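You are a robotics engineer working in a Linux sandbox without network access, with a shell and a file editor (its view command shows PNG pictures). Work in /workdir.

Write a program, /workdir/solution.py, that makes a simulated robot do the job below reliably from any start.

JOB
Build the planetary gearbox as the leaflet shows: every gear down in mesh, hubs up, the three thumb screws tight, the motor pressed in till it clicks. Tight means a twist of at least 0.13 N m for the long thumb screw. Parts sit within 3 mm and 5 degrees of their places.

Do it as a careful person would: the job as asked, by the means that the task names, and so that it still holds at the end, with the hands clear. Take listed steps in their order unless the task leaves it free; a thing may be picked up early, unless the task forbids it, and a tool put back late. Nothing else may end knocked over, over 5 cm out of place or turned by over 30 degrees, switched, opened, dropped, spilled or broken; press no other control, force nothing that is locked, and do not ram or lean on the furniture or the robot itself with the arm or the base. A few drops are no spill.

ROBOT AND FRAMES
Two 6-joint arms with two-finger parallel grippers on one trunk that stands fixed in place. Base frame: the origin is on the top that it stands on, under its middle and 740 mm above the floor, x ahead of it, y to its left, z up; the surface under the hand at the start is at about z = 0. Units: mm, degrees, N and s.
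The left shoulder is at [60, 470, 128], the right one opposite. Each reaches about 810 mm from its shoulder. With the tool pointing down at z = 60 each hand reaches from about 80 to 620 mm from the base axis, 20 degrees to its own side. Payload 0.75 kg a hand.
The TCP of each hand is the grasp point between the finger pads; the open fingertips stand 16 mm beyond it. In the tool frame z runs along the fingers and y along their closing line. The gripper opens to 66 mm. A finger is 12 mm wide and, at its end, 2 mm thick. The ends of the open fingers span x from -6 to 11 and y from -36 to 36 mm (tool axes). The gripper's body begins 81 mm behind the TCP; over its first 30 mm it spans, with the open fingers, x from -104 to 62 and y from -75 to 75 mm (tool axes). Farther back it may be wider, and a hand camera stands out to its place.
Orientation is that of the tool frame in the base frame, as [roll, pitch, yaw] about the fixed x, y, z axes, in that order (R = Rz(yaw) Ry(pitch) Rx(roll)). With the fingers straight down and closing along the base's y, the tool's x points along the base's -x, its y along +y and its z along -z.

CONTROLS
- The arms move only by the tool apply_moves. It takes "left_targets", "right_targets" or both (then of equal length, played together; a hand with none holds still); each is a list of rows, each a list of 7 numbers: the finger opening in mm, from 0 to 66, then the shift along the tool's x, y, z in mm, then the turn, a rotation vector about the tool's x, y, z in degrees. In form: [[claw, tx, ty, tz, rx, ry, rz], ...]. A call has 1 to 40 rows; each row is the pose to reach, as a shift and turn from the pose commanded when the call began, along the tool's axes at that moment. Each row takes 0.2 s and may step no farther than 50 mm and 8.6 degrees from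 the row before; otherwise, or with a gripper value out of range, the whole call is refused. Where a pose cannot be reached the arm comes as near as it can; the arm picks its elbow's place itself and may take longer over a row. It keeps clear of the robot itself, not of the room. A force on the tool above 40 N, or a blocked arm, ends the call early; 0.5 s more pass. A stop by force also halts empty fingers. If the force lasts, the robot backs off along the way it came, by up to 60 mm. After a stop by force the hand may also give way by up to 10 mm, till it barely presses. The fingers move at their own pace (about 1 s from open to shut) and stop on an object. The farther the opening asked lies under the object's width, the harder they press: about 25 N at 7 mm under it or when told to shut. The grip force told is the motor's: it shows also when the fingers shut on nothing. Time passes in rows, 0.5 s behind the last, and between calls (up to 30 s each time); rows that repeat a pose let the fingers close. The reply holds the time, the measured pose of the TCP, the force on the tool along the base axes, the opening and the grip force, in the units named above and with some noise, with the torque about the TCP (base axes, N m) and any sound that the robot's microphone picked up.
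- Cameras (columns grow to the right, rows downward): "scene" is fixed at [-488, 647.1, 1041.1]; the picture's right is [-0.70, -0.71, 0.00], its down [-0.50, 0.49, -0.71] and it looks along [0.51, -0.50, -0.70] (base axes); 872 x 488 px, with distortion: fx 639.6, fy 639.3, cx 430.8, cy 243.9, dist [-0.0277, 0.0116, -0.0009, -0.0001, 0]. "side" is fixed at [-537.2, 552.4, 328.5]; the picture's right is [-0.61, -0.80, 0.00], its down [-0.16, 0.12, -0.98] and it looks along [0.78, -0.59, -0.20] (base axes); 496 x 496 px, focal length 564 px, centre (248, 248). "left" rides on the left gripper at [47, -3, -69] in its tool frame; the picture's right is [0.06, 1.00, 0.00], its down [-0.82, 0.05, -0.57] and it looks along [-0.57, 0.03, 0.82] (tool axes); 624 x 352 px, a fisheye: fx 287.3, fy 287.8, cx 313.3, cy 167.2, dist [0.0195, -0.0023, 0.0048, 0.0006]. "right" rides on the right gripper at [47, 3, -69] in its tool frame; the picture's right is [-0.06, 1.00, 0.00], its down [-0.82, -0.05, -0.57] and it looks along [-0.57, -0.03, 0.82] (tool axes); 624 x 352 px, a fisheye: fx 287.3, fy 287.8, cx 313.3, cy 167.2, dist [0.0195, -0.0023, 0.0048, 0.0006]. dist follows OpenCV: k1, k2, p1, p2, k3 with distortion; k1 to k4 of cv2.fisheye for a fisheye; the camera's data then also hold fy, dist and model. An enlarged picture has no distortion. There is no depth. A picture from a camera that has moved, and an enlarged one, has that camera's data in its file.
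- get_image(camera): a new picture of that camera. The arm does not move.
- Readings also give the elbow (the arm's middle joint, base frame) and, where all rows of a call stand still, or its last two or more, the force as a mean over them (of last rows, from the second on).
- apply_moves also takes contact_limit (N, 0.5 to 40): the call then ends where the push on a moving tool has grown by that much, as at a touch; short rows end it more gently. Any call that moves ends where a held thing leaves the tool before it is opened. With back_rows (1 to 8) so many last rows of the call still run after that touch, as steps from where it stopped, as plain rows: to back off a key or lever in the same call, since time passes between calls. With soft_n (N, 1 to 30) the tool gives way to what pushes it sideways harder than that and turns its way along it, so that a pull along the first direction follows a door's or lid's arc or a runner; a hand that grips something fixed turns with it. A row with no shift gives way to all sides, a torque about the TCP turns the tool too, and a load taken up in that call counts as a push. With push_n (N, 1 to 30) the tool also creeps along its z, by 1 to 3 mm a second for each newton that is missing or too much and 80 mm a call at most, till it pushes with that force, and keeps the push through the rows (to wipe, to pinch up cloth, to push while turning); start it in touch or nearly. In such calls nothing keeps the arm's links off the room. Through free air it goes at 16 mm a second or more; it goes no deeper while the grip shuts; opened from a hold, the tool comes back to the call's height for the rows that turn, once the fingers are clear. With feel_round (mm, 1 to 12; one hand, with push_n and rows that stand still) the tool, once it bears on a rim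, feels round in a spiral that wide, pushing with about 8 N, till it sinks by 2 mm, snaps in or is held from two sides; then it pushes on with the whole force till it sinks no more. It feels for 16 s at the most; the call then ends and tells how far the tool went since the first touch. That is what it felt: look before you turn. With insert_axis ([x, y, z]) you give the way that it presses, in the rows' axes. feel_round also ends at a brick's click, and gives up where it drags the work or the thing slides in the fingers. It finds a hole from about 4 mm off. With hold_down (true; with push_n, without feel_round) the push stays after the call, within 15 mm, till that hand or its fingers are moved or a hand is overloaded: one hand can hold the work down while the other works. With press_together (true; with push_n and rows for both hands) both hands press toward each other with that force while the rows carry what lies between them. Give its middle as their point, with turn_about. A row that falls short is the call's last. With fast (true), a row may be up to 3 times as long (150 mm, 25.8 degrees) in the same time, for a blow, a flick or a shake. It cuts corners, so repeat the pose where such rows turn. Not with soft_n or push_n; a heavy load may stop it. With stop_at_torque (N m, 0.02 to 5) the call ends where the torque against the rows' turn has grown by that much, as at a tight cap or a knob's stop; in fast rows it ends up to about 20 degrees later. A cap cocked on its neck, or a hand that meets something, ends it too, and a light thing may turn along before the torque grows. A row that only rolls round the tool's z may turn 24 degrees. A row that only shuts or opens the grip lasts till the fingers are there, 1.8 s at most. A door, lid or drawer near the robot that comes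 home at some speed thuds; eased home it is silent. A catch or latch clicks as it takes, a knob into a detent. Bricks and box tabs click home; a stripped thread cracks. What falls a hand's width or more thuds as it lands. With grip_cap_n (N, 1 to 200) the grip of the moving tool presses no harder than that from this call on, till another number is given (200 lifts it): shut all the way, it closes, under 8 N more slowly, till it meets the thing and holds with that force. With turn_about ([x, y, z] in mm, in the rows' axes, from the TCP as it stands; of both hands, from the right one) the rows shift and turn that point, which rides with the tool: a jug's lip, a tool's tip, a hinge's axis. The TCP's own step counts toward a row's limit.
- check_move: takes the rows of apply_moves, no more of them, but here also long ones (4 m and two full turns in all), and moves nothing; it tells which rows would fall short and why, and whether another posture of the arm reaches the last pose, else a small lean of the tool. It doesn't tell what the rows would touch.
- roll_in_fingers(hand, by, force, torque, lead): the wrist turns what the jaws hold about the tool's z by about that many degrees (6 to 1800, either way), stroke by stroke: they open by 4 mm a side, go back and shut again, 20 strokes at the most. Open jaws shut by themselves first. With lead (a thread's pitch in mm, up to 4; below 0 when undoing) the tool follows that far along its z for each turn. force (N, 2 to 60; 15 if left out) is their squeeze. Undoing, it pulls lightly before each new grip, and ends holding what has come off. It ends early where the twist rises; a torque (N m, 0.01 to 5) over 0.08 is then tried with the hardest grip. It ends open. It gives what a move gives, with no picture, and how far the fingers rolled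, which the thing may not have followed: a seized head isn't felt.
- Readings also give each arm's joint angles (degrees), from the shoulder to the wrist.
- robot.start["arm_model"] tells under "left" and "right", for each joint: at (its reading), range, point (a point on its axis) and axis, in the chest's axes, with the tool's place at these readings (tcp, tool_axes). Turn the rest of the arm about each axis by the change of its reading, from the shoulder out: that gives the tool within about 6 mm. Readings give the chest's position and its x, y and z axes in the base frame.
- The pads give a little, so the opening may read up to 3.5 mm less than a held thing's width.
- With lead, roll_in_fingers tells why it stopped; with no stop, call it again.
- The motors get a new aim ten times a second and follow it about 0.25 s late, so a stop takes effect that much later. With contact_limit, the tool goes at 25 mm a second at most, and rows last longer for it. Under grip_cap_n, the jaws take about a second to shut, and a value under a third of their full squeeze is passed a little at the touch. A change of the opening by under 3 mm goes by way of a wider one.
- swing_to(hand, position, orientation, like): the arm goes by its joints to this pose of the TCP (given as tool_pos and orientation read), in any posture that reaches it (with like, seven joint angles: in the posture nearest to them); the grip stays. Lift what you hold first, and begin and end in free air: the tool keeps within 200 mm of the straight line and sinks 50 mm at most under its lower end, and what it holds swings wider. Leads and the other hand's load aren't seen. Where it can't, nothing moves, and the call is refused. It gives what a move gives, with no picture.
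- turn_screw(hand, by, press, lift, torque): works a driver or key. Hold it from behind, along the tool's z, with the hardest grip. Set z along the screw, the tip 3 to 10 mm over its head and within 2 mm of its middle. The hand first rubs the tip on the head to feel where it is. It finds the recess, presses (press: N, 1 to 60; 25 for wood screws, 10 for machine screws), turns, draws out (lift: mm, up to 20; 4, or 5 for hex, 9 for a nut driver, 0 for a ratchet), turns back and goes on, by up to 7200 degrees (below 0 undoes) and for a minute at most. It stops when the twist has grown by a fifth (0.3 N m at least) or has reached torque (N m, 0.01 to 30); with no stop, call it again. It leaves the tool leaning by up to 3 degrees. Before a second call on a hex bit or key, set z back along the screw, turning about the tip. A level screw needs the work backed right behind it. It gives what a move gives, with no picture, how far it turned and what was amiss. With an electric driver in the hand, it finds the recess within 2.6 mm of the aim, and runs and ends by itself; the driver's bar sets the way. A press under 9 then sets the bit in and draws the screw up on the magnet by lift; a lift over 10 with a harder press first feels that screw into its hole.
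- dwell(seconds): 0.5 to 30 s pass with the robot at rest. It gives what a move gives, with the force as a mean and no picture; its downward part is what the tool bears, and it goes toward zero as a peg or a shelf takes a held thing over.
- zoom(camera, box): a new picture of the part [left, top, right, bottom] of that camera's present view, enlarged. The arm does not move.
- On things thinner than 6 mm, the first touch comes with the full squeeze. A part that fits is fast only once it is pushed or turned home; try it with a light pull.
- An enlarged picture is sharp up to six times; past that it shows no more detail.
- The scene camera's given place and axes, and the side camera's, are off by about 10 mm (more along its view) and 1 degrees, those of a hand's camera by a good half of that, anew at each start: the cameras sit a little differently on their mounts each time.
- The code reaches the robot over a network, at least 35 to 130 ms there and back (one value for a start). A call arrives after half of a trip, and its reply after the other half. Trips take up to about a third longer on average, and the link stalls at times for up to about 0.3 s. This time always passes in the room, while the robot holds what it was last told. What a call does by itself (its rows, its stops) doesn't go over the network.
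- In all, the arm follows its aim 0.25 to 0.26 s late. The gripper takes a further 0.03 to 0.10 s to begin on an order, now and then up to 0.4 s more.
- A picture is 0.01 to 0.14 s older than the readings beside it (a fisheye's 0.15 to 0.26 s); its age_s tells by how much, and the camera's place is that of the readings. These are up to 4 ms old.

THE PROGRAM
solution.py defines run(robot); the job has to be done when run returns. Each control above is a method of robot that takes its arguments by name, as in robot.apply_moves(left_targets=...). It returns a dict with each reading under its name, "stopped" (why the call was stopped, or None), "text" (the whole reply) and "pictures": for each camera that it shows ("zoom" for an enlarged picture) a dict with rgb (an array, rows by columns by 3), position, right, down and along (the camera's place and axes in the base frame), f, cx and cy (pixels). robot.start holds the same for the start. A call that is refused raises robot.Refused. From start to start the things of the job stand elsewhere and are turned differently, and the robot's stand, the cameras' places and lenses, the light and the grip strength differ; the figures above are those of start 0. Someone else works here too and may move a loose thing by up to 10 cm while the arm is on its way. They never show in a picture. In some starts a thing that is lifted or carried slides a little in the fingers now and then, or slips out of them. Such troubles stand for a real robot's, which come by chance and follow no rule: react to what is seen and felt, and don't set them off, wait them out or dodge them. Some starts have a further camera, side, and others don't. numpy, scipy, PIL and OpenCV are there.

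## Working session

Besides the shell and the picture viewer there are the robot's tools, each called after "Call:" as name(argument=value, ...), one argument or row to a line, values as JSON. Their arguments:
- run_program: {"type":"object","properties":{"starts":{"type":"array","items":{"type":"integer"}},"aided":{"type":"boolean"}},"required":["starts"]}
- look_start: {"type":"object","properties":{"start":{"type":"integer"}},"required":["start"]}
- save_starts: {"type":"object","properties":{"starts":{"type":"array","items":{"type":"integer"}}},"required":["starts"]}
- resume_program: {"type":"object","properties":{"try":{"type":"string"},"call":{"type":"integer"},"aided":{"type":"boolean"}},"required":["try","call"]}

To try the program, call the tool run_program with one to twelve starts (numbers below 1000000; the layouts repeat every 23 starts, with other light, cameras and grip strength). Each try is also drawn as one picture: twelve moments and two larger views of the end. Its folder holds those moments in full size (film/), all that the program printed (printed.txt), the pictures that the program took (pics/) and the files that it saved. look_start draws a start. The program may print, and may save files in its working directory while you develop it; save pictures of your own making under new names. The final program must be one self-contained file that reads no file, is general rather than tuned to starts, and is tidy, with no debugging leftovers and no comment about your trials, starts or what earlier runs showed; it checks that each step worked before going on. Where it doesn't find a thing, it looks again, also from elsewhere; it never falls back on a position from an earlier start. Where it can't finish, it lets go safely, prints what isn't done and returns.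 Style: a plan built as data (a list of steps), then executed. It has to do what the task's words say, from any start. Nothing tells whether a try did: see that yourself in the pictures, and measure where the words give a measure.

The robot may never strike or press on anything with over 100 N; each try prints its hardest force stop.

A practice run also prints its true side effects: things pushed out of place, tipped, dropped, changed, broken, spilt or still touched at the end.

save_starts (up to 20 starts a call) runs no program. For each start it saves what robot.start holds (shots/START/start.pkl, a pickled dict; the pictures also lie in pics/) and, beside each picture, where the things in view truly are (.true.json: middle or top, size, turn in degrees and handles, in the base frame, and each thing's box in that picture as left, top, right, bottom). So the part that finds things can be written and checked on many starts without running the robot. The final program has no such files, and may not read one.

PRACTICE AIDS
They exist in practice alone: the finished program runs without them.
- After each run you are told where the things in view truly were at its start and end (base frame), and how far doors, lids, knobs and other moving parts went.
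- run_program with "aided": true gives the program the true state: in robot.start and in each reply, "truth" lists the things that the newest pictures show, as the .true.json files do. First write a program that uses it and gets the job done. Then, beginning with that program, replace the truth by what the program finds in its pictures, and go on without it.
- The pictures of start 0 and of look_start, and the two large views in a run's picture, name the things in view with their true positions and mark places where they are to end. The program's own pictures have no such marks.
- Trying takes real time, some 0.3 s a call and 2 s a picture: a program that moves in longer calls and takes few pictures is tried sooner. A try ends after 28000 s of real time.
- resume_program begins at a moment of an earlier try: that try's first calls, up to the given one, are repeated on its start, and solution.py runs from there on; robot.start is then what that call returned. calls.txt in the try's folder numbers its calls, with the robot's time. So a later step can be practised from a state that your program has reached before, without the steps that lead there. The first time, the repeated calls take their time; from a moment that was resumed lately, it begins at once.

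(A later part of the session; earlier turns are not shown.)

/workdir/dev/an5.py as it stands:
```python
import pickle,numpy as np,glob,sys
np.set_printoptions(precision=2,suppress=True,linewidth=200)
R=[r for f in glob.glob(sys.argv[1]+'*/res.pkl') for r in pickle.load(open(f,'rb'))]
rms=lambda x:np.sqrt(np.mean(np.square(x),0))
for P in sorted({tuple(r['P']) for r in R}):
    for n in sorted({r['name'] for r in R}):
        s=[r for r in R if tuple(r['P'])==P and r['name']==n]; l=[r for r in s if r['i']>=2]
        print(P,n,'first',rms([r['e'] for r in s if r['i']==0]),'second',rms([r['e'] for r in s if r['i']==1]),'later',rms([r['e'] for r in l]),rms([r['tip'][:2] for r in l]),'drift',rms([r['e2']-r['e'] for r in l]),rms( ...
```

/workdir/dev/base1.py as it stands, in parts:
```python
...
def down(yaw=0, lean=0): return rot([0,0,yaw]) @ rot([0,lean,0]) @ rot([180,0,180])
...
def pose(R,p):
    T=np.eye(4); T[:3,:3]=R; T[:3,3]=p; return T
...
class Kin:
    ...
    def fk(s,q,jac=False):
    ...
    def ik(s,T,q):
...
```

Call:
run_program(
  starts=[1,4],
  aided=true,
)

```text
start 1: the program ran to its end; ended at 393 s after 197 calls; force stops 0; side effects: none; picture: runs/010_start1/film.png
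truly, at the start (base frame, mm): gearbox stand middle [164.0, 3.0, 20.0], turned -99.0 degrees; wide ball bearing middle [75.0, 140.0, 13.0], turned -90.0 degrees; blue planet carrier middle [95.0, 330.0, 33.0], turned -90.0 degrees; green planet carrier middle [95.0, 230.0, 29.0], turned -90.0 degrees; orange ring gear middle [230.0, 308.0, 23.0], turned -90.0 degrees; yellow planet gear middle [123.0, -132.0, 18.0], turned -90.0 degrees; yellow planet gear middle [123.0, -192.0, 18.0], turned -83.0 degrees; yellow planet gear middle [123.0, -252.0, 18.0], turned -76.0 degrees; orange ring gear middle [230.0, 172.0, 23.0], turned -90.0 degrees; yellow planet gear middle [63.0, -132.0, 18.0], turned -90.0 degrees; yellow planet gear middle [63.0, -192.0, 18.0], turned -83.0 degrees; yellow planet gear middle [63.0, -252.0, 18.0], turned -76.0 degrees; red sun gear middle [137.0, 140.0, 24.0], turned -90.0 degrees; grey gearbox lid middle [237.0, -168.0, 32.0], turned -90.0 degrees; long thumb screw middle [195.0, -348.0, 63.0], turned -90.0 degrees; long thumb screw middle [133.0, -348.0, 63.0], turned -90.0 degrees
truly, at the end (base frame, mm): gearbox stand middle [164.0, 3.0, 20.0], turned -99.0 degrees; wide ball bearing middle [75.0, 140.0, 13.0], turned -90.0 degrees; blue planet carrier middle [95.0, 330.0, 33.0], turned -90.0 degrees; green planet carrier middle [95.0, 230.0, 29.0], turned -90.0 degrees; orange ring gear middle [230.0, 308.0, 23.0], turned -90.0 degrees; yellow planet gear middle [123.0, -132.0, 18.0], turned -90.0 degrees; yellow planet gear middle [123.0, -192.0, 18.0], turned -83.0 degrees; yellow planet gear middle [123.0, -252.0, 18.0], turned -76.0 degrees; orange ring gear middle [230.0, 172.0, 23.0], turned -90.0 degrees; yellow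 planet gear middle [63.0, -132.0, 18.0], turned -90.0 degrees; yellow planet gear middle [63.0, -192.0, 18.0], turned -83.0 degrees; yellow planet gear middle [63.0, -252.0, 18.0], turned -76.0 degrees; red sun gear middle [137.0, 140.0, 24.0], turned -90.0 degrees; grey gearbox lid middle [237.0, -168.0, 32.0], turned -90.0 degrees; long thumb screw middle [195.0, -348.0, 63.0], turned -90.0 degrees; long thumb screw middle [133.0, -348.0, 63.0], turned -90.0 degrees

start 4: the program ran to its end; ended at 387 s after 197 calls; force stops 0; side effects: none; picture: runs/010_start4/film.png
truly, at the start (base frame, mm): gearbox stand middle [160.0, 0.0, 20.0], turned -92.0 degrees; wide ball bearing middle [75.0, 140.0, 13.0], turned -90.0 degrees; blue planet carrier middle [95.0, 330.0, 33.0], turned -90.0 degrees; green planet carrier middle [95.0, 230.0, 29.0], turned -90.0 degrees; orange ring gear middle [230.0, 308.0, 23.0], turned -90.0 degrees; yellow planet gear middle [128.0, -151.0, 18.0], turned -89.0 degrees; yellow planet gear middle [129.0, -211.0, 18.0], turned -82.0 degrees; yellow planet gear middle [132.0, -269.0, 18.0], turned -75.0 degrees; orange ring gear middle [230.0, 172.0, 23.0], turned -90.0 degrees; yellow planet gear middle [67.0, -153.0, 18.0], turned -88.0 degrees; yellow planet gear middle [69.0, -213.0, 18.0], turned -81.0 degrees; yellow planet gear middle [71.0, -271.0, 18.0], turned -75.0 degrees; red sun gear middle [137.0, 140.0, 24.0], turned -90.0 degrees; grey gearbox lid middle [244.0, -183.0, 32.0], turned -89.0 degrees; long thumb screw middle [207.0, -363.0, 63.0], turned -89.0 degrees; long thumb screw middle [145.0, -362.0, 63.0], turned -91.0 degrees
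truly, at the end (base frame, mm): gearbox stand middle [160.0, 0.0, 20.0], turned -92.0 degrees; wide ball bearing middle [75.0, 140.0, 13.0], turned -90.0 degrees; blue planet carrier middle [95.0, 330.0, 33.0], turned -90.0 degrees; green planet carrier middle [95.0, 230.0, 29.0], turned -90.0 degrees; orange ring gear middle [230.0, 308.0, 23.0], turned -90.0 degrees; yellow planet gear middle [128.0, -151.0, 18.0], turned -89.0 degrees; yellow planet gear middle [129.0, -211.0, 18.0], turned -82.0 degrees; yellow planet gear middle [132.0, -269.0, 18.0], turned -75.0 degrees; orange ring gear middle [230.0, 172.0, 23.0], turned -90.0 degrees; yellow planet gear middle [67.0, -153.0, 18.0], turned -88.0 degrees; yellow planet gear middle [69.0, -213.0, 18.0], turned -81.0 degrees; yellow planet gear middle [71.0, -271.0, 18.0], turned -75.0 degrees; red sun gear middle [137.0, 140.0, 24.0], turned -90.0 degrees; grey gearbox lid middle [244.0, -183.0, 32.0], turned -89.0 degrees; long thumb screw middle [207.0, -363.0, 63.0], turned -89.0 degrees; long thumb screw middle [145.0, -362.0, 63.0], turned -91.0 degrees
```

```bash
cd /workdir; python3 dev/an5.py runs/010
```

```text
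(60, 300, 100) A first [0.83 0.46 0.77] second [0.24 0.46 0.38] later [0.46 0.55 0.37] [0.43 0.6 ] drift [0.37 0.4  0.43] [0.37 0.5 ] mean [ 0.12 -0.17 -0.02]
(60, 300, 100) B first [0.67 1.35 3.43] second [0.52 0.47 0.22] later [0.75 0.54 0.4 ] [1.04 0.45] drift [0.29 0.54 0.42] [0.29 0.58] mean [ 0.22 -0.16 -0.04]
(60, 300, 100) C first [0.25 0.06 0.81] second [0.28 0.73 0.66] later [0.44 0.39 0.44] [0.46 0.41] drift [0.21 0.41 0.48] [0.22 0.53] mean [0.13 0.05 0.02]
(60, 300, 100) D first [0.2  1.1  2.93] second [0.43 0.25 0.75] later [0.91 0.54 0.84] [0.92 0.63] drift [0.18 0.64 0.64] [0.18 0.76] mean [-0.06 -0.44 -0.14]
(60, 300, 100) E first [0.76 0.81 0.5 ] second [0.79 0.41 0.32] later [0.47 0.37 0.52] [0.52 0.43] drift [0.22 0.51 0.67] [0.22 0.58] mean [ 0.05 -0.29 -0.11]
(170, 0, 100) A first [1.12 0.87 3.22] second [0.52 0.41 1.2 ] later [0.24 0.44 2.  ] [0.34 0.81] drift [0.37 0.49 1.63] [0.35 0.62] mean [ 0.25  0.14 -1.5 ]
(170, 0, 100) B first [ 0.69  2.11 10.81] second [0.28 0.26 0.25] later [0.83 0.44 0.51] [0.95 0.58] drift [0.38 0.56 0.55] [0.38 0.63] mean [0.2  0.01 0.12]
(170, 0, 100) C first [0.91 0.59 2.58] second [0.5  0.69 4.79] later [0.53 0.58 1.44] [0.55 0.84] drift [0.18 0.43 1.82] [0.16 0.68] mean [ 0.06 -0.08 -1.66]
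(170, 0, 100) D first [ 0.2   2.09 11.1 ] second [1.08 0.68 0.15] later [0.48 0.49 0.64] [0.56 0.5 ] drift [0.19 0.63 0.78] [0.19 0.74] mean [-0.    0.03 -0.14]
(170, 0, 100) E first [0.98 1.11 2.91] second [0.52 1.22 3.98] later [0.56 0.51 2.06] [0.56 0.79] drift [0.31 0.57 1.81] [0.29 0.83] mean [ 0.15  0.02 -1.3 ]
(170, 0, 230) A first [ 1.57  2.81 16.84] second [0.39 1.12 1.11] later [0.68 0.5  1.77] [0.73 0.42] drift [0.17 0.53 1.68] [0.2  0.46] mean [ 0.04 -0.48  1.13]
(170, 0, 230) B first [ 0.32  1.6  11.21] second [0.45 0.76 0.54] later [0.63 0.46 1.15] [0.64 0.66] drift [0.36 0.49 0.84] [0.35 0.55] mean [0.1  0.06 0.26]
(170, 0, 230) C first [ 1.38  3.01 16.83] second [0.5  0.55 0.65] later [0.52 0.43 0.39] [0.56 0.31] drift [0.19 0.26 0.59] [0.19 0.29] mean [-0.09 -0.03 -0.15]
(170, 0, 230) D first [ 0.33  2.13 11.92] second [0.16 0.41 0.23] later [0.6  0.37 0.31] [0.75 0.5 ] drift [0.28 0.33 0.72] [0.28 0.37] mean [ 0.03 -0.14 -0.37]
(170, 0, 230) E first [ 1.99  3.19 15.87] second [0.32 0.38 1.02] later [0.32 0.45 0.86] [0.36 0.43] drift [0.38 0.41 0.76] [0.44 0.4 ] mean [ 0.27 -0.06  0.57]
```

```bash
cd /workdir; cat > /tmp/t.py <<'E'
exec(open('dev/base1.py').read())
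for st in (1,4):
    R=pickle.load(open(f'runs/010_start{st}/res.pkl','rb')); k=Kin(pickle.load(open(f'shots/{st}/start.pkl','rb')),'left')
    for P in ([170,0,100],[170,0,230],[60,300,100]):
        q=k.ik(pose(down(),P),k.at); T,J=k.fk(q,True); q2=k.ik(pose(down(),np.array(P)-[0,0,10]),q)
        print(st,P,np.degrees(np.mean([r['bias'] for r in R if r['P']==P and r['name'] in 'BD' and r['i']>1],0)),'lever',-J[2,1:3],'dq',np.degrees(q2-q))
E
python3 /tmp/t.py; python3 - <<'E'
import pickle,cv2,numpy as np
im=cv2.imread('/workdir/runs/007_start1/h_screw0.png',0).astype('f4')
c=(300,447); pol=cv2.warpPolar(im,(80,720),c,80,cv2.WARP_POLAR_LINEAR)
r=np.array([np.argmax(row[35:]>70)+35 for row in pol]).astype(float)
seg=r[0:360]-np.convolve(r,np.ones(41)/41,'same')[0:360]; f=np.abs(np.fft.rfft(seg[20:340]*np.hanning(320),7200)); print(np.argmax(f[150:])/10+15)
E
```

```text
1 [170, 0, 100] [-0.02 -1.05 -0.42 -0.02  0.13 -0.02] lever [482.78 292.25] dq [ 0.    0.49  1.15  0.   -1.64 -0.  ]
1 [170, 0, 230] [-0.05 -1.34 -0.09  0.02 -0.09 -0.01] lever [482.78 293.66] dq [ 0.   -0.52  2.8  -0.   -2.28 -0.  ]
1 [60, 300, 100] [ 0.1  -0.92 -0.23 -0.04  0.04  0.16] lever [170.1  277.13] dq [ 0.    1.04  1.44  0.   -2.48 -0.  ]
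4 [170, 0, 100] [-0.07 -1.16 -0.19  0.03 -0.11 -0.07] lever [482.84 292.28] dq [-0.    0.49  1.15  0.   -1.64 -0.  ]
4 [170, 0, 230] [-0.02 -1.37  0.09  0.02 -0.19 -0.  ] lever [482.84 293.57] dq [-0.   -0.53  2.81 -0.   -2.28 -0.  ]
4 [60, 300, 100] [ 0.06 -0.84 -0.1  -0.03 -0.02  0.08] lever [170.1  277.18] dq [-0.    1.04  1.44  0.   -2.48 -0.  ]
27.1
```

```bash
cd /workdir; ls; ls src dev runs; wc -l src/*; cat src/00_head.py src/10_shape.py src/20_models.py
```

```text
dev
pics
runs
shots
solution.py
src
start0
view
dev:
a.py
an1.py
an2.py
an3.py
an4.py
an5.py
base0.py
base1.py
cal1.pkl
cal1.py
cal2.py
dims.json
eng.py
finger.py
metro.py
mock.py
models.py
mont.py
mounts.pkl

runs:
003_start2
004_start0
005_start0
005_start1
005_start2
006_start0
006_start1
007_start1
007_start2
008_start3
008_start4
008_start5
008_start6
009_start1
009_start4
009_start7
010_start1
010_start4

src:
00_head.py
10_shape.py
20_models.py
30_view.py
40_belief.py
50_arm.py
   85 src/00_head.py
   80 src/10_shape.py
  211 src/20_models.py
  238 src/30_view.py
  147 src/40_belief.py
  152 src/50_arm.py
  913 total
"""Builds the planetary gearbox of the leaflet with two arms and their hand cameras.

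Every part is known as a wire model. Fitting these models to enlarged hand-camera pictures tells
where the parts lie, how a part sits in the fingers and how the arm's readings differ from the truth.
"""
import functools
import itertools
import math
from dataclasses import dataclass

import cv2
import numpy as np
from scipy.linalg import block_diag
from scipy.spatial import ConvexHull
from scipy.spatial.transform import Rotation

inv = np.linalg.inv
norm = np.linalg.norm


# ---------------------------------------------------------------- rigid motions (mm, radians)

def turn(vector):
    return cv2.Rodrigues(np.asarray(vector, float))[0]


def turn_vector(R):
    return Rotation.from_matrix(R).as_rotvec()


def pose(R=None, p=(0, 0, 0)):
    T = np.eye(4)
    if R is not None:
        T[:3, :3] = R
    T[:3, 3] = p
    return T


def flat(x=0.0, y=0.0, z=0.0, yaw=0.0):
    """An upright pose; the yaw is in degrees."""
    return pose(turn([0, 0, math.radians(yaw)]), (x, y, z))


def yaw_of(T):
    return math.degrees(math.atan2(T[1, 0] - T[0, 1], T[0, 0] + T[1, 1]))


def tilt_of(T):
    return math.degrees(math.acos(min(1.0, max(-1.0, T[2, 2]))))


def wrap(angle, period=360.0):
    return (angle + period / 2) % period - period / 2


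def twist(v):
    """The small motion with the shift v[:3] and the rotation vector v[3:]."""
    return pose(turn(v[3:]), v[:3])


def untwist(T):
    return np.r_[T[:3, 3], turn_vector(T[:3, :3])]


def carry(T, points):
    return np.asarray(points, float) @ T[:3, :3].T + T[:3, 3]


def polar(radius, degrees):
    return radius * math.cos(math.radians(degrees)), radius * math.sin(math.radians(degrees))


def spread(shift, tilt, yaw):
    """A covariance for a small motion, from deviations in mm and degrees."""
    return np.diag(np.r_[np.broadcast_to(shift, 3), np.radians(np.broadcast_to(tilt, 2)), math.radians(yaw)] ** 2)


def adjoint(T):
    """Maps a small motion given in a frame into the frame in which that frame has the pose T."""
    R, (x, y, z) = T[:3, :3], T[:3, 3]
    A = np.zeros((6, 6))
    A[:3, :3] = A[3:, 3:] = R
    A[:3, 3:] = np.array([[0, -z, y], [z, 0, -x], [-y, x, 0]]) @ R
    return A


# ---------------------------------------------------------------- wire models

class Shape:
    """The edges of a part as points with tangents, and the simple solids that hide what lies behind them."""

    def __init__(self, spacing, period=0.0, colour=None):
        self.spacing, self.period, self.colour = spacing, period, colour
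        self.points, self.tangents, self.paint = np.zeros((0, 3)), np.zeros((0, 3)), np.zeros((0, 3))
        self.posts, self.tubes, self.blocks = [], [], []

    def add(self, points, tangents):
        self.points, self.tangents = np.vstack([self.points, points]), np.vstack([self.tangents, tangents])

    def circle(self, r, z, at=(0, 0), arc=(0, 360)):
        span = math.radians(arc[1] - arc[0])
        n = max(round(r * span / self.spacing), math.ceil(2.5 * span))
        a = math.radians(arc[0]) + span * (np.arange(n) + 0.5) / n
        self.add(np.c_[at[0] + r * np.cos(a), at[1] + r * np.sin(a), np.full(n, z)],
                  np.c_[-np.sin(a), np.cos(a), np.zeros(n)])

    def line(self, a, b):
        a, b = np.array(a, float), np.array(b, float)
        n = max(1, round(norm(b - a) / self.spacing))
        self.add(a + np.outer((np.arange(n) + 0.5) / n, b - a), np.tile((b - a) / norm(b - a), (n, 1)))

    def outline(self, corners, z):
        for a, b in zip(corners, [*corners[1:], corners[0]]):
            self.line([*a, z], [*b, z])

    def tube(self, r, z0, z1, bore=0.0, at=(0, 0), sides=True):
        self.tubes.append((*at, bore, r, z0, z1))
        if sides:
            self.posts.append((*at, r, z0 + 0.6, z1 - 0.6))

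    def block(self, corners):
        planes = ConvexHull(corners).equations
        self.blocks.append(planes[np.unique(planes.round(4), axis=0, return_index=True)[1]])

    def prism(self, corners, z0, z1):
        self.block([[*c, z] for c in corners for z in (z0, z1)])

    def painted(self, r, z, at=(0, 0), n=12):
        """Marks a ring of spots that show the part's colour."""
        self.paint = np.vstack([self.paint, [[*np.add(at, polar(r, 360 * (i + 0.5) / n)), z] for i in range(n)]])

    def edges(self, eye):
        """All edge points and their tangents, with the flanks of the round posts as seen from the eye."""
        points, tangents = [self.points], [self.tangents]
        for x, y, r, z0, z1 in self.posts:
            away = math.hypot(eye[0] - x, eye[1] - y)
            n = max(1, round((z1 - z0) / self.spacing / 1.5))
            for side in (-1, 1):
                a = math.atan2(eye[1] - y, eye[0] - x) + side * math.acos(min(1.0, r / away))
                points.append(np.c_[np.full(n, x + r * math.cos(a)), np.full(n, y + r * math.sin(a)),
                                    z0 + (z1 - z0) * (np.arange(n) + 0.5) / n])
                tangents.append(np.tile([0, 0, 1.0], (n, 1)))
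        return np.vstack(points), np.vstack(tangents)

    def hides(self, points, eye, margin):
        """Which points the solids, grown by the margin, hide from the eye."""
        ray = eye - points
        ray[np.abs(ray) < 1e-9] = 1e-9
        hidden = np.zeros(len(points), bool)
        if self.tubes:
            x, y, bore, r, z0, z1 = np.array(self.tubes).T[:, :, None]
            ta, tb = (z0 - margin - points[:, 2]) / ray[:, 2], (z1 + margin - points[:, 2]) / ray[:, 2]
            t0, t1 = np.maximum(np.minimum(ta, tb), 0), np.minimum(np.maximum(ta, tb), 1)
            px, py, dx, dy = points[:, 0] - x, points[:, 1] - y, ray[:, 0], ray[:, 1]
            nearest = np.clip(-(px * dx + py * dy) / (dx * dx + dy * dy), t0, t1)
            least, first, last = (np.hypot(px + t * dx, py + t * dy) for t in (nearest, t0, t1))
            in_wall = (bore == 0) | (np.maximum(first, last) > bore - margin)
            hidden |= ((t0 < t1) & (least < r + margin) & in_wall).any(0)
        for planes in self.blocks:
            gap, rate = points @ planes[:, :3].T + planes[:, 3] - margin, ray @ planes[:, :3].T
            t = -gap / np.where(np.abs(rate) < 1e-9, 1e-9, rate)
            enter = np.where(rate < -1e-9, t, 0).max(1).clip(0)
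            hidden |= enter < np.where(rate >= -1e-9, t, 1).min(1).clip(None, 1)
        return hidden


# ---------------------------------------------------------------- the parts (origin at the foot, z up)

THIRDS = (0, 120, 240)
LEGS = [polar(48, a) for a in THIRDS]
PINS = [polar(24, a + 60) for a in THIRDS]
DOWN = pose(np.diag([-1.0, 1.0, -1.0]))
TIP = np.array([2.5, 0.0, 16.0])


def hue_band(middle, half, least_saturation):
    return lambda hue, saturation, value: ((np.abs(wrap(hue - middle)) < half) & (saturation > least_saturation)
                                           & (value > 0.05))


COLOURS = {"blue": hue_band(218, 22, 0.45), "green": hue_band(130, 35, 0.33), "orange": hue_band(24, 11, 0.55),
           "yellow": hue_band(50, 13, 0.55), "red": hue_band(2, 13, 0.5)}


def turned(degrees, points):
    return [tuple(carry(flat(yaw=degrees), [x, y, 0])[:2]) for x, y in points]


def square(half, cut=0.0):
    corner = [(half, half - cut), (half - cut, half)] if cut else [(half, half)]
    return [p for a in range(0, 360, 90) for p in turned(a, corner)]


def stand_shape():
    s = Shape(2.0, 360)
    for side in (-1, 1):
        s.line([side * 64.9, -65, 12.55], [side * 64.9, 65, 12.55])
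        s.line([-60, side * 69.85, 12.55], [60, side * 69.85, 12.55])
    s.circle(56.75, 34.75)
    s.tube(56.75, 31, 34.75, bore=7.9, sides=False)
    s.spacing = 1.2
    for r, z in ((18.73, 40), (18.73, 34.75), (14.15, 39.7), (14.15, 36.65), (7.93, 36.65)):
        s.circle(r, z)
    s.tube(18.73, 34.75, 39.2, bore=14.15, sides=False)
    s.spacing = 0.8
    for at in LEGS:
        s.circle(5.3, 34.75, at)
    return s


def bearing_shape():
    s = Shape(1.0)
    for r, z in ((14, 7.54), (13.46, 8), (11.92, 8), (8.01, 8), (6.47, 8), (5.93, 7.54), (14, 0.5)):
        s.circle(r, z)
    s.tube(14, 0, 7.54, bore=5.93)
    return s


def carrier_shape(top, colour):
    s = Shape(1.2, 120, colour)
    s.circle(28.89, top)
    s.circle(28.89, top - 5.4)
    s.tube(28.89, top - 5.4, top, sides=False)
    s.painted(15, top)
    s.spacing = 0.6
    for at, height in [(at, 15.4) for at in PINS] + [((0, 0), 8.4)]:
        s.circle(2.1, top + height, at)
        s.circle(3.0, top + height - 1.38, at)
        s.tube(3.0, top, top + height - 1.38, at=at)
    return s


def ring_shape():
    s = Shape(1.3, 120, "orange")
    s.tube(42.49, 19.6, 28, bore=36, sides=False)
    s.painted(40.4, 28, n=24)
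    for a, at in zip(THIRDS, LEGS):
        s.circle(42.49, 28, arc=(a + 8, a + 112))
        s.circle(42.49, 19.6, arc=(a + 8, a + 112))
        s.circle(7.93, 28, at, arc=(a - 135, a + 135))
        s.circle(6.01, 28, at)
        s.circle(5.18, 27.33, at)
        s.circle(7.93, 3.2, at)
        s.tube(7.93, 3.2, 27, at=at)
    for a in range(5, 360, 10):
        s.circle(38.25, 28, arc=(a - 2, a + 2))
    return s


def gear_shape(height, bores, colour):
    s = Shape(0.6, 30, colour)
    for r, z in ((7.45, height), (7.45, 8.6), *bores):
        s.circle(r, z)
    s.tube(7.45, 8.6, height - 0.5, bore=bores[-1][0])
    s.tube(9.5, 0, 8.6, sides=False)
    s.painted(5.8, height)
    flank = ((9.9, 1.45), (11.0, 1.6), (13.45, 0.5))
    for a in range(0, 360, 30):
        T = flat(yaw=a)
        s.circle(9.5, 8.6, arc=(a + 9, a + 21))
        s.block(carry(T, [[r, side * w, z] for side in (-1, 1) for r, w in flank for z in (1.8, 6.6)]))
        s.line(*carry(T, [[flank[2][0], 0, 1.8], [flank[2][0], 0, 6.6]]))
        for side in (-1, 1):
            for (r0, w0), (r1, w1), z in ((flank[0], flank[1], 6.6), (flank[1], flank[2], 6.6), (flank[1], flank[2], 1.8)):
                s.line(*carry(T, [[r0, side * w0, z], [r1, side * w1, z]]))
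    return s


def lid_shape():
    s = Shape(1.5, 360)
    edge = [p for a in THIRDS for p in turned(a, [(53, -6.83), (56.15, -2.95), (56.15, 2.95), (53, 6.83), polar(37.1, 60)])]
    s.outline(edge, 34.57)
    s.outline(edge, 27.22)
    s.prism(edge, 27.22, 34.57)
    for half, z in ((24.36, 45), (22.5, 45), (21.3, 43.77), (24.36, 34.57), (21.3, 34.57)):
        s.outline(square(half), z)
    for a in range(0, 360, 90):
        s.prism(turned(a, [(x, y) for x in (21.3, 24.36) for y in (-24.36, 24.36)]), 34.57, 43.77)
    s.spacing = 1.0
    s.circle(11.39, 34.57)
    for at in LEGS:
        s.circle(3.28, 34.57, at)
        s.circle(8, 3, at)
        s.tube(8, 3, 27.22, at=at)
    return s


def screw_shape():
    s = Shape(0.6, 360 / 28)
    a = np.arange(112) * math.pi / 56
    r, rate = 8.72 + 0.27 * np.cos(28 * a), -0.27 * 28 * np.sin(28 * a)
    tangents = np.c_[rate * np.cos(a) - r * np.sin(a), rate * np.sin(a) + r * np.cos(a), 0 * a]
    for z in (107, 96):
        s.add(np.c_[r * np.cos(a), r * np.sin(a), 0 * a + z], tangents / norm(tangents, axis=1, keepdims=True))
    s.tube(8.5, 96, 107, sides=False)
    s.tube(2.5, 0, 91)
    s.circle(2.5, 0.6)
    return s


def motor_shape():
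    s = Shape(1.2, 90)
    for z in (39.6, 31.75, 8.1, 0):
        s.outline(square(21, 4.4), z)
    s.prism(square(21, 4.4), 0, 39.6)
    s.spacing = 0.7
    s.circle(4.38, 39.6)
    for at in square(15.5):
        s.circle(2.7, 39.6, at)
    return s


@functools.lru_cache(maxsize=64)
def finger_shape(opening):
    """The two fingers, in the tool's frame."""
    s = Shape(1.2)
    for side in (-1, 1):
        def spot(x, y, z, slope=(0, 0), back=0):
            return [x + slope[0] * back, side * (opening / 2 + y + slope[1] * back), z - back]
        near, outer, far, notch = (8.33, 0.05, 16.2), (8.33, 1.77, 16.2), (-1.49, -0.08, 15.9), (2.02, 1.88, -1.34)
        s.line(spot(*near), spot(*far))
        for corner, slope, back in ((outer, (0.198, 0.444), 35), (far, (-0.364, 0.102), 45),
                                    (notch, (0.184, 0.108), 12), (notch, (-0.36, 0.1), 20)):
            s.line(spot(*corner), spot(*corner, slope, back))
        rails = ((near, (0.198, 0.102)), (outer, (0.198, 0.444)), (far, (-0.364, 0.102)), ((-1.49, 1.7, 15.9), (-0.364, 0.444)))
        s.block([spot(*corner, slope, back) for corner, slope in rails for back in (0, 75)])
    return s


def top_view(circles=(), corners=(), colour=None, paint=0.0):
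    """The outline by which a part is first spotted from above."""
    s = Shape(2.0, 90 if corners else 0, colour)
    for r in circles:
        s.circle(r, 0)
    if corners:
        s.outline(corners, 0)
    if colour:
        s.painted(paint, 0)
    return s


@dataclass(eq=False)
class Kind:
    """What is known of a kind of part."""
    name: str
    count: int
    shape: Shape
    outline: Shape
    level: float        # of the outline, over the foot
    radius: float
    height: float
    width: float = 0.0  # between the fingers
    grip: tuple = ()    # where the fingertips go: away from the axis, over the foot
    grip_step: int = 15     # degrees between the possible grips
    grip_start: int = 0
    below: float = 0.0  # how far it reaches under its origin
    rests: float = 5.0  # the usual height of its origin over the table
    draw: float = 5.0   # how far it is lifted to come free of its holder


STAND = Kind("stand", 1, stand_shape(), top_view((56.75, 18.7)), 34.75, 95, 40, rests=0)
BEARING = Kind("bearing", 1, bearing_shape(), top_view((13.8, 12, 8, 6.2)), 8, 14, 8, 28, (0, 3.6))
BLUE = Kind("blue carrier", 1, carrier_shape(32.6, "blue"), top_view((28.9,), colour="blue", paint=15), 32.6, 29, 48,
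            57.8, (0, 27), draw=28)
GREEN = Kind("green carrier", 1, carrier_shape(24.6, "green"), top_view((28.9,), colour="green", paint=15), 24.6, 29, 40,
             57.8, (0, 19.6))
RING = Kind("ring gear", 2, ring_shape(), top_view((42.5,), colour="orange", paint=40), 28, 56, 28, 8.5, (38.3, 20.5), 120, 60)
PLANET = Kind("planet gear", 6, gear_shape(17.4, ((3.15, 17.3),), "yellow"), top_view((7.45, 3.15), colour="yellow", paint=5.5),
              17.4, 13.5, 17.4, 14.9, (0, 10.2))
SUN = Kind("sun gear", 1, gear_shape(30.3, ((4.13, 30.3), (2.71, 29.1)), "red"), top_view((7.45, 4), colour="red", paint=5.5),
           30.3, 13.5, 30.3, 14.9, (0, 20))
LID = Kind("lid", 1, lid_shape(), top_view((11.4,), square(23.5)), 45, 56, 45, 48.7, (0, 36.5), 90)
SCREW = Kind("thumb screw", 3, screw_shape(), top_view((8.8,)), 107, 9, 107, 17.8, (0, 99), rests=9, draw=50)
MOTOR = Kind("motor", 1, motor_shape(), top_view((4.4,), square(21, 4.4)), 39.6, 27, 39.6, 42, (0, 27), 90,
             below=24, rests=35, draw=28)
LOOSE = (BEARING, BLUE, GREEN, RING, PLANET, SUN, LID, SCREW, MOTOR)
```

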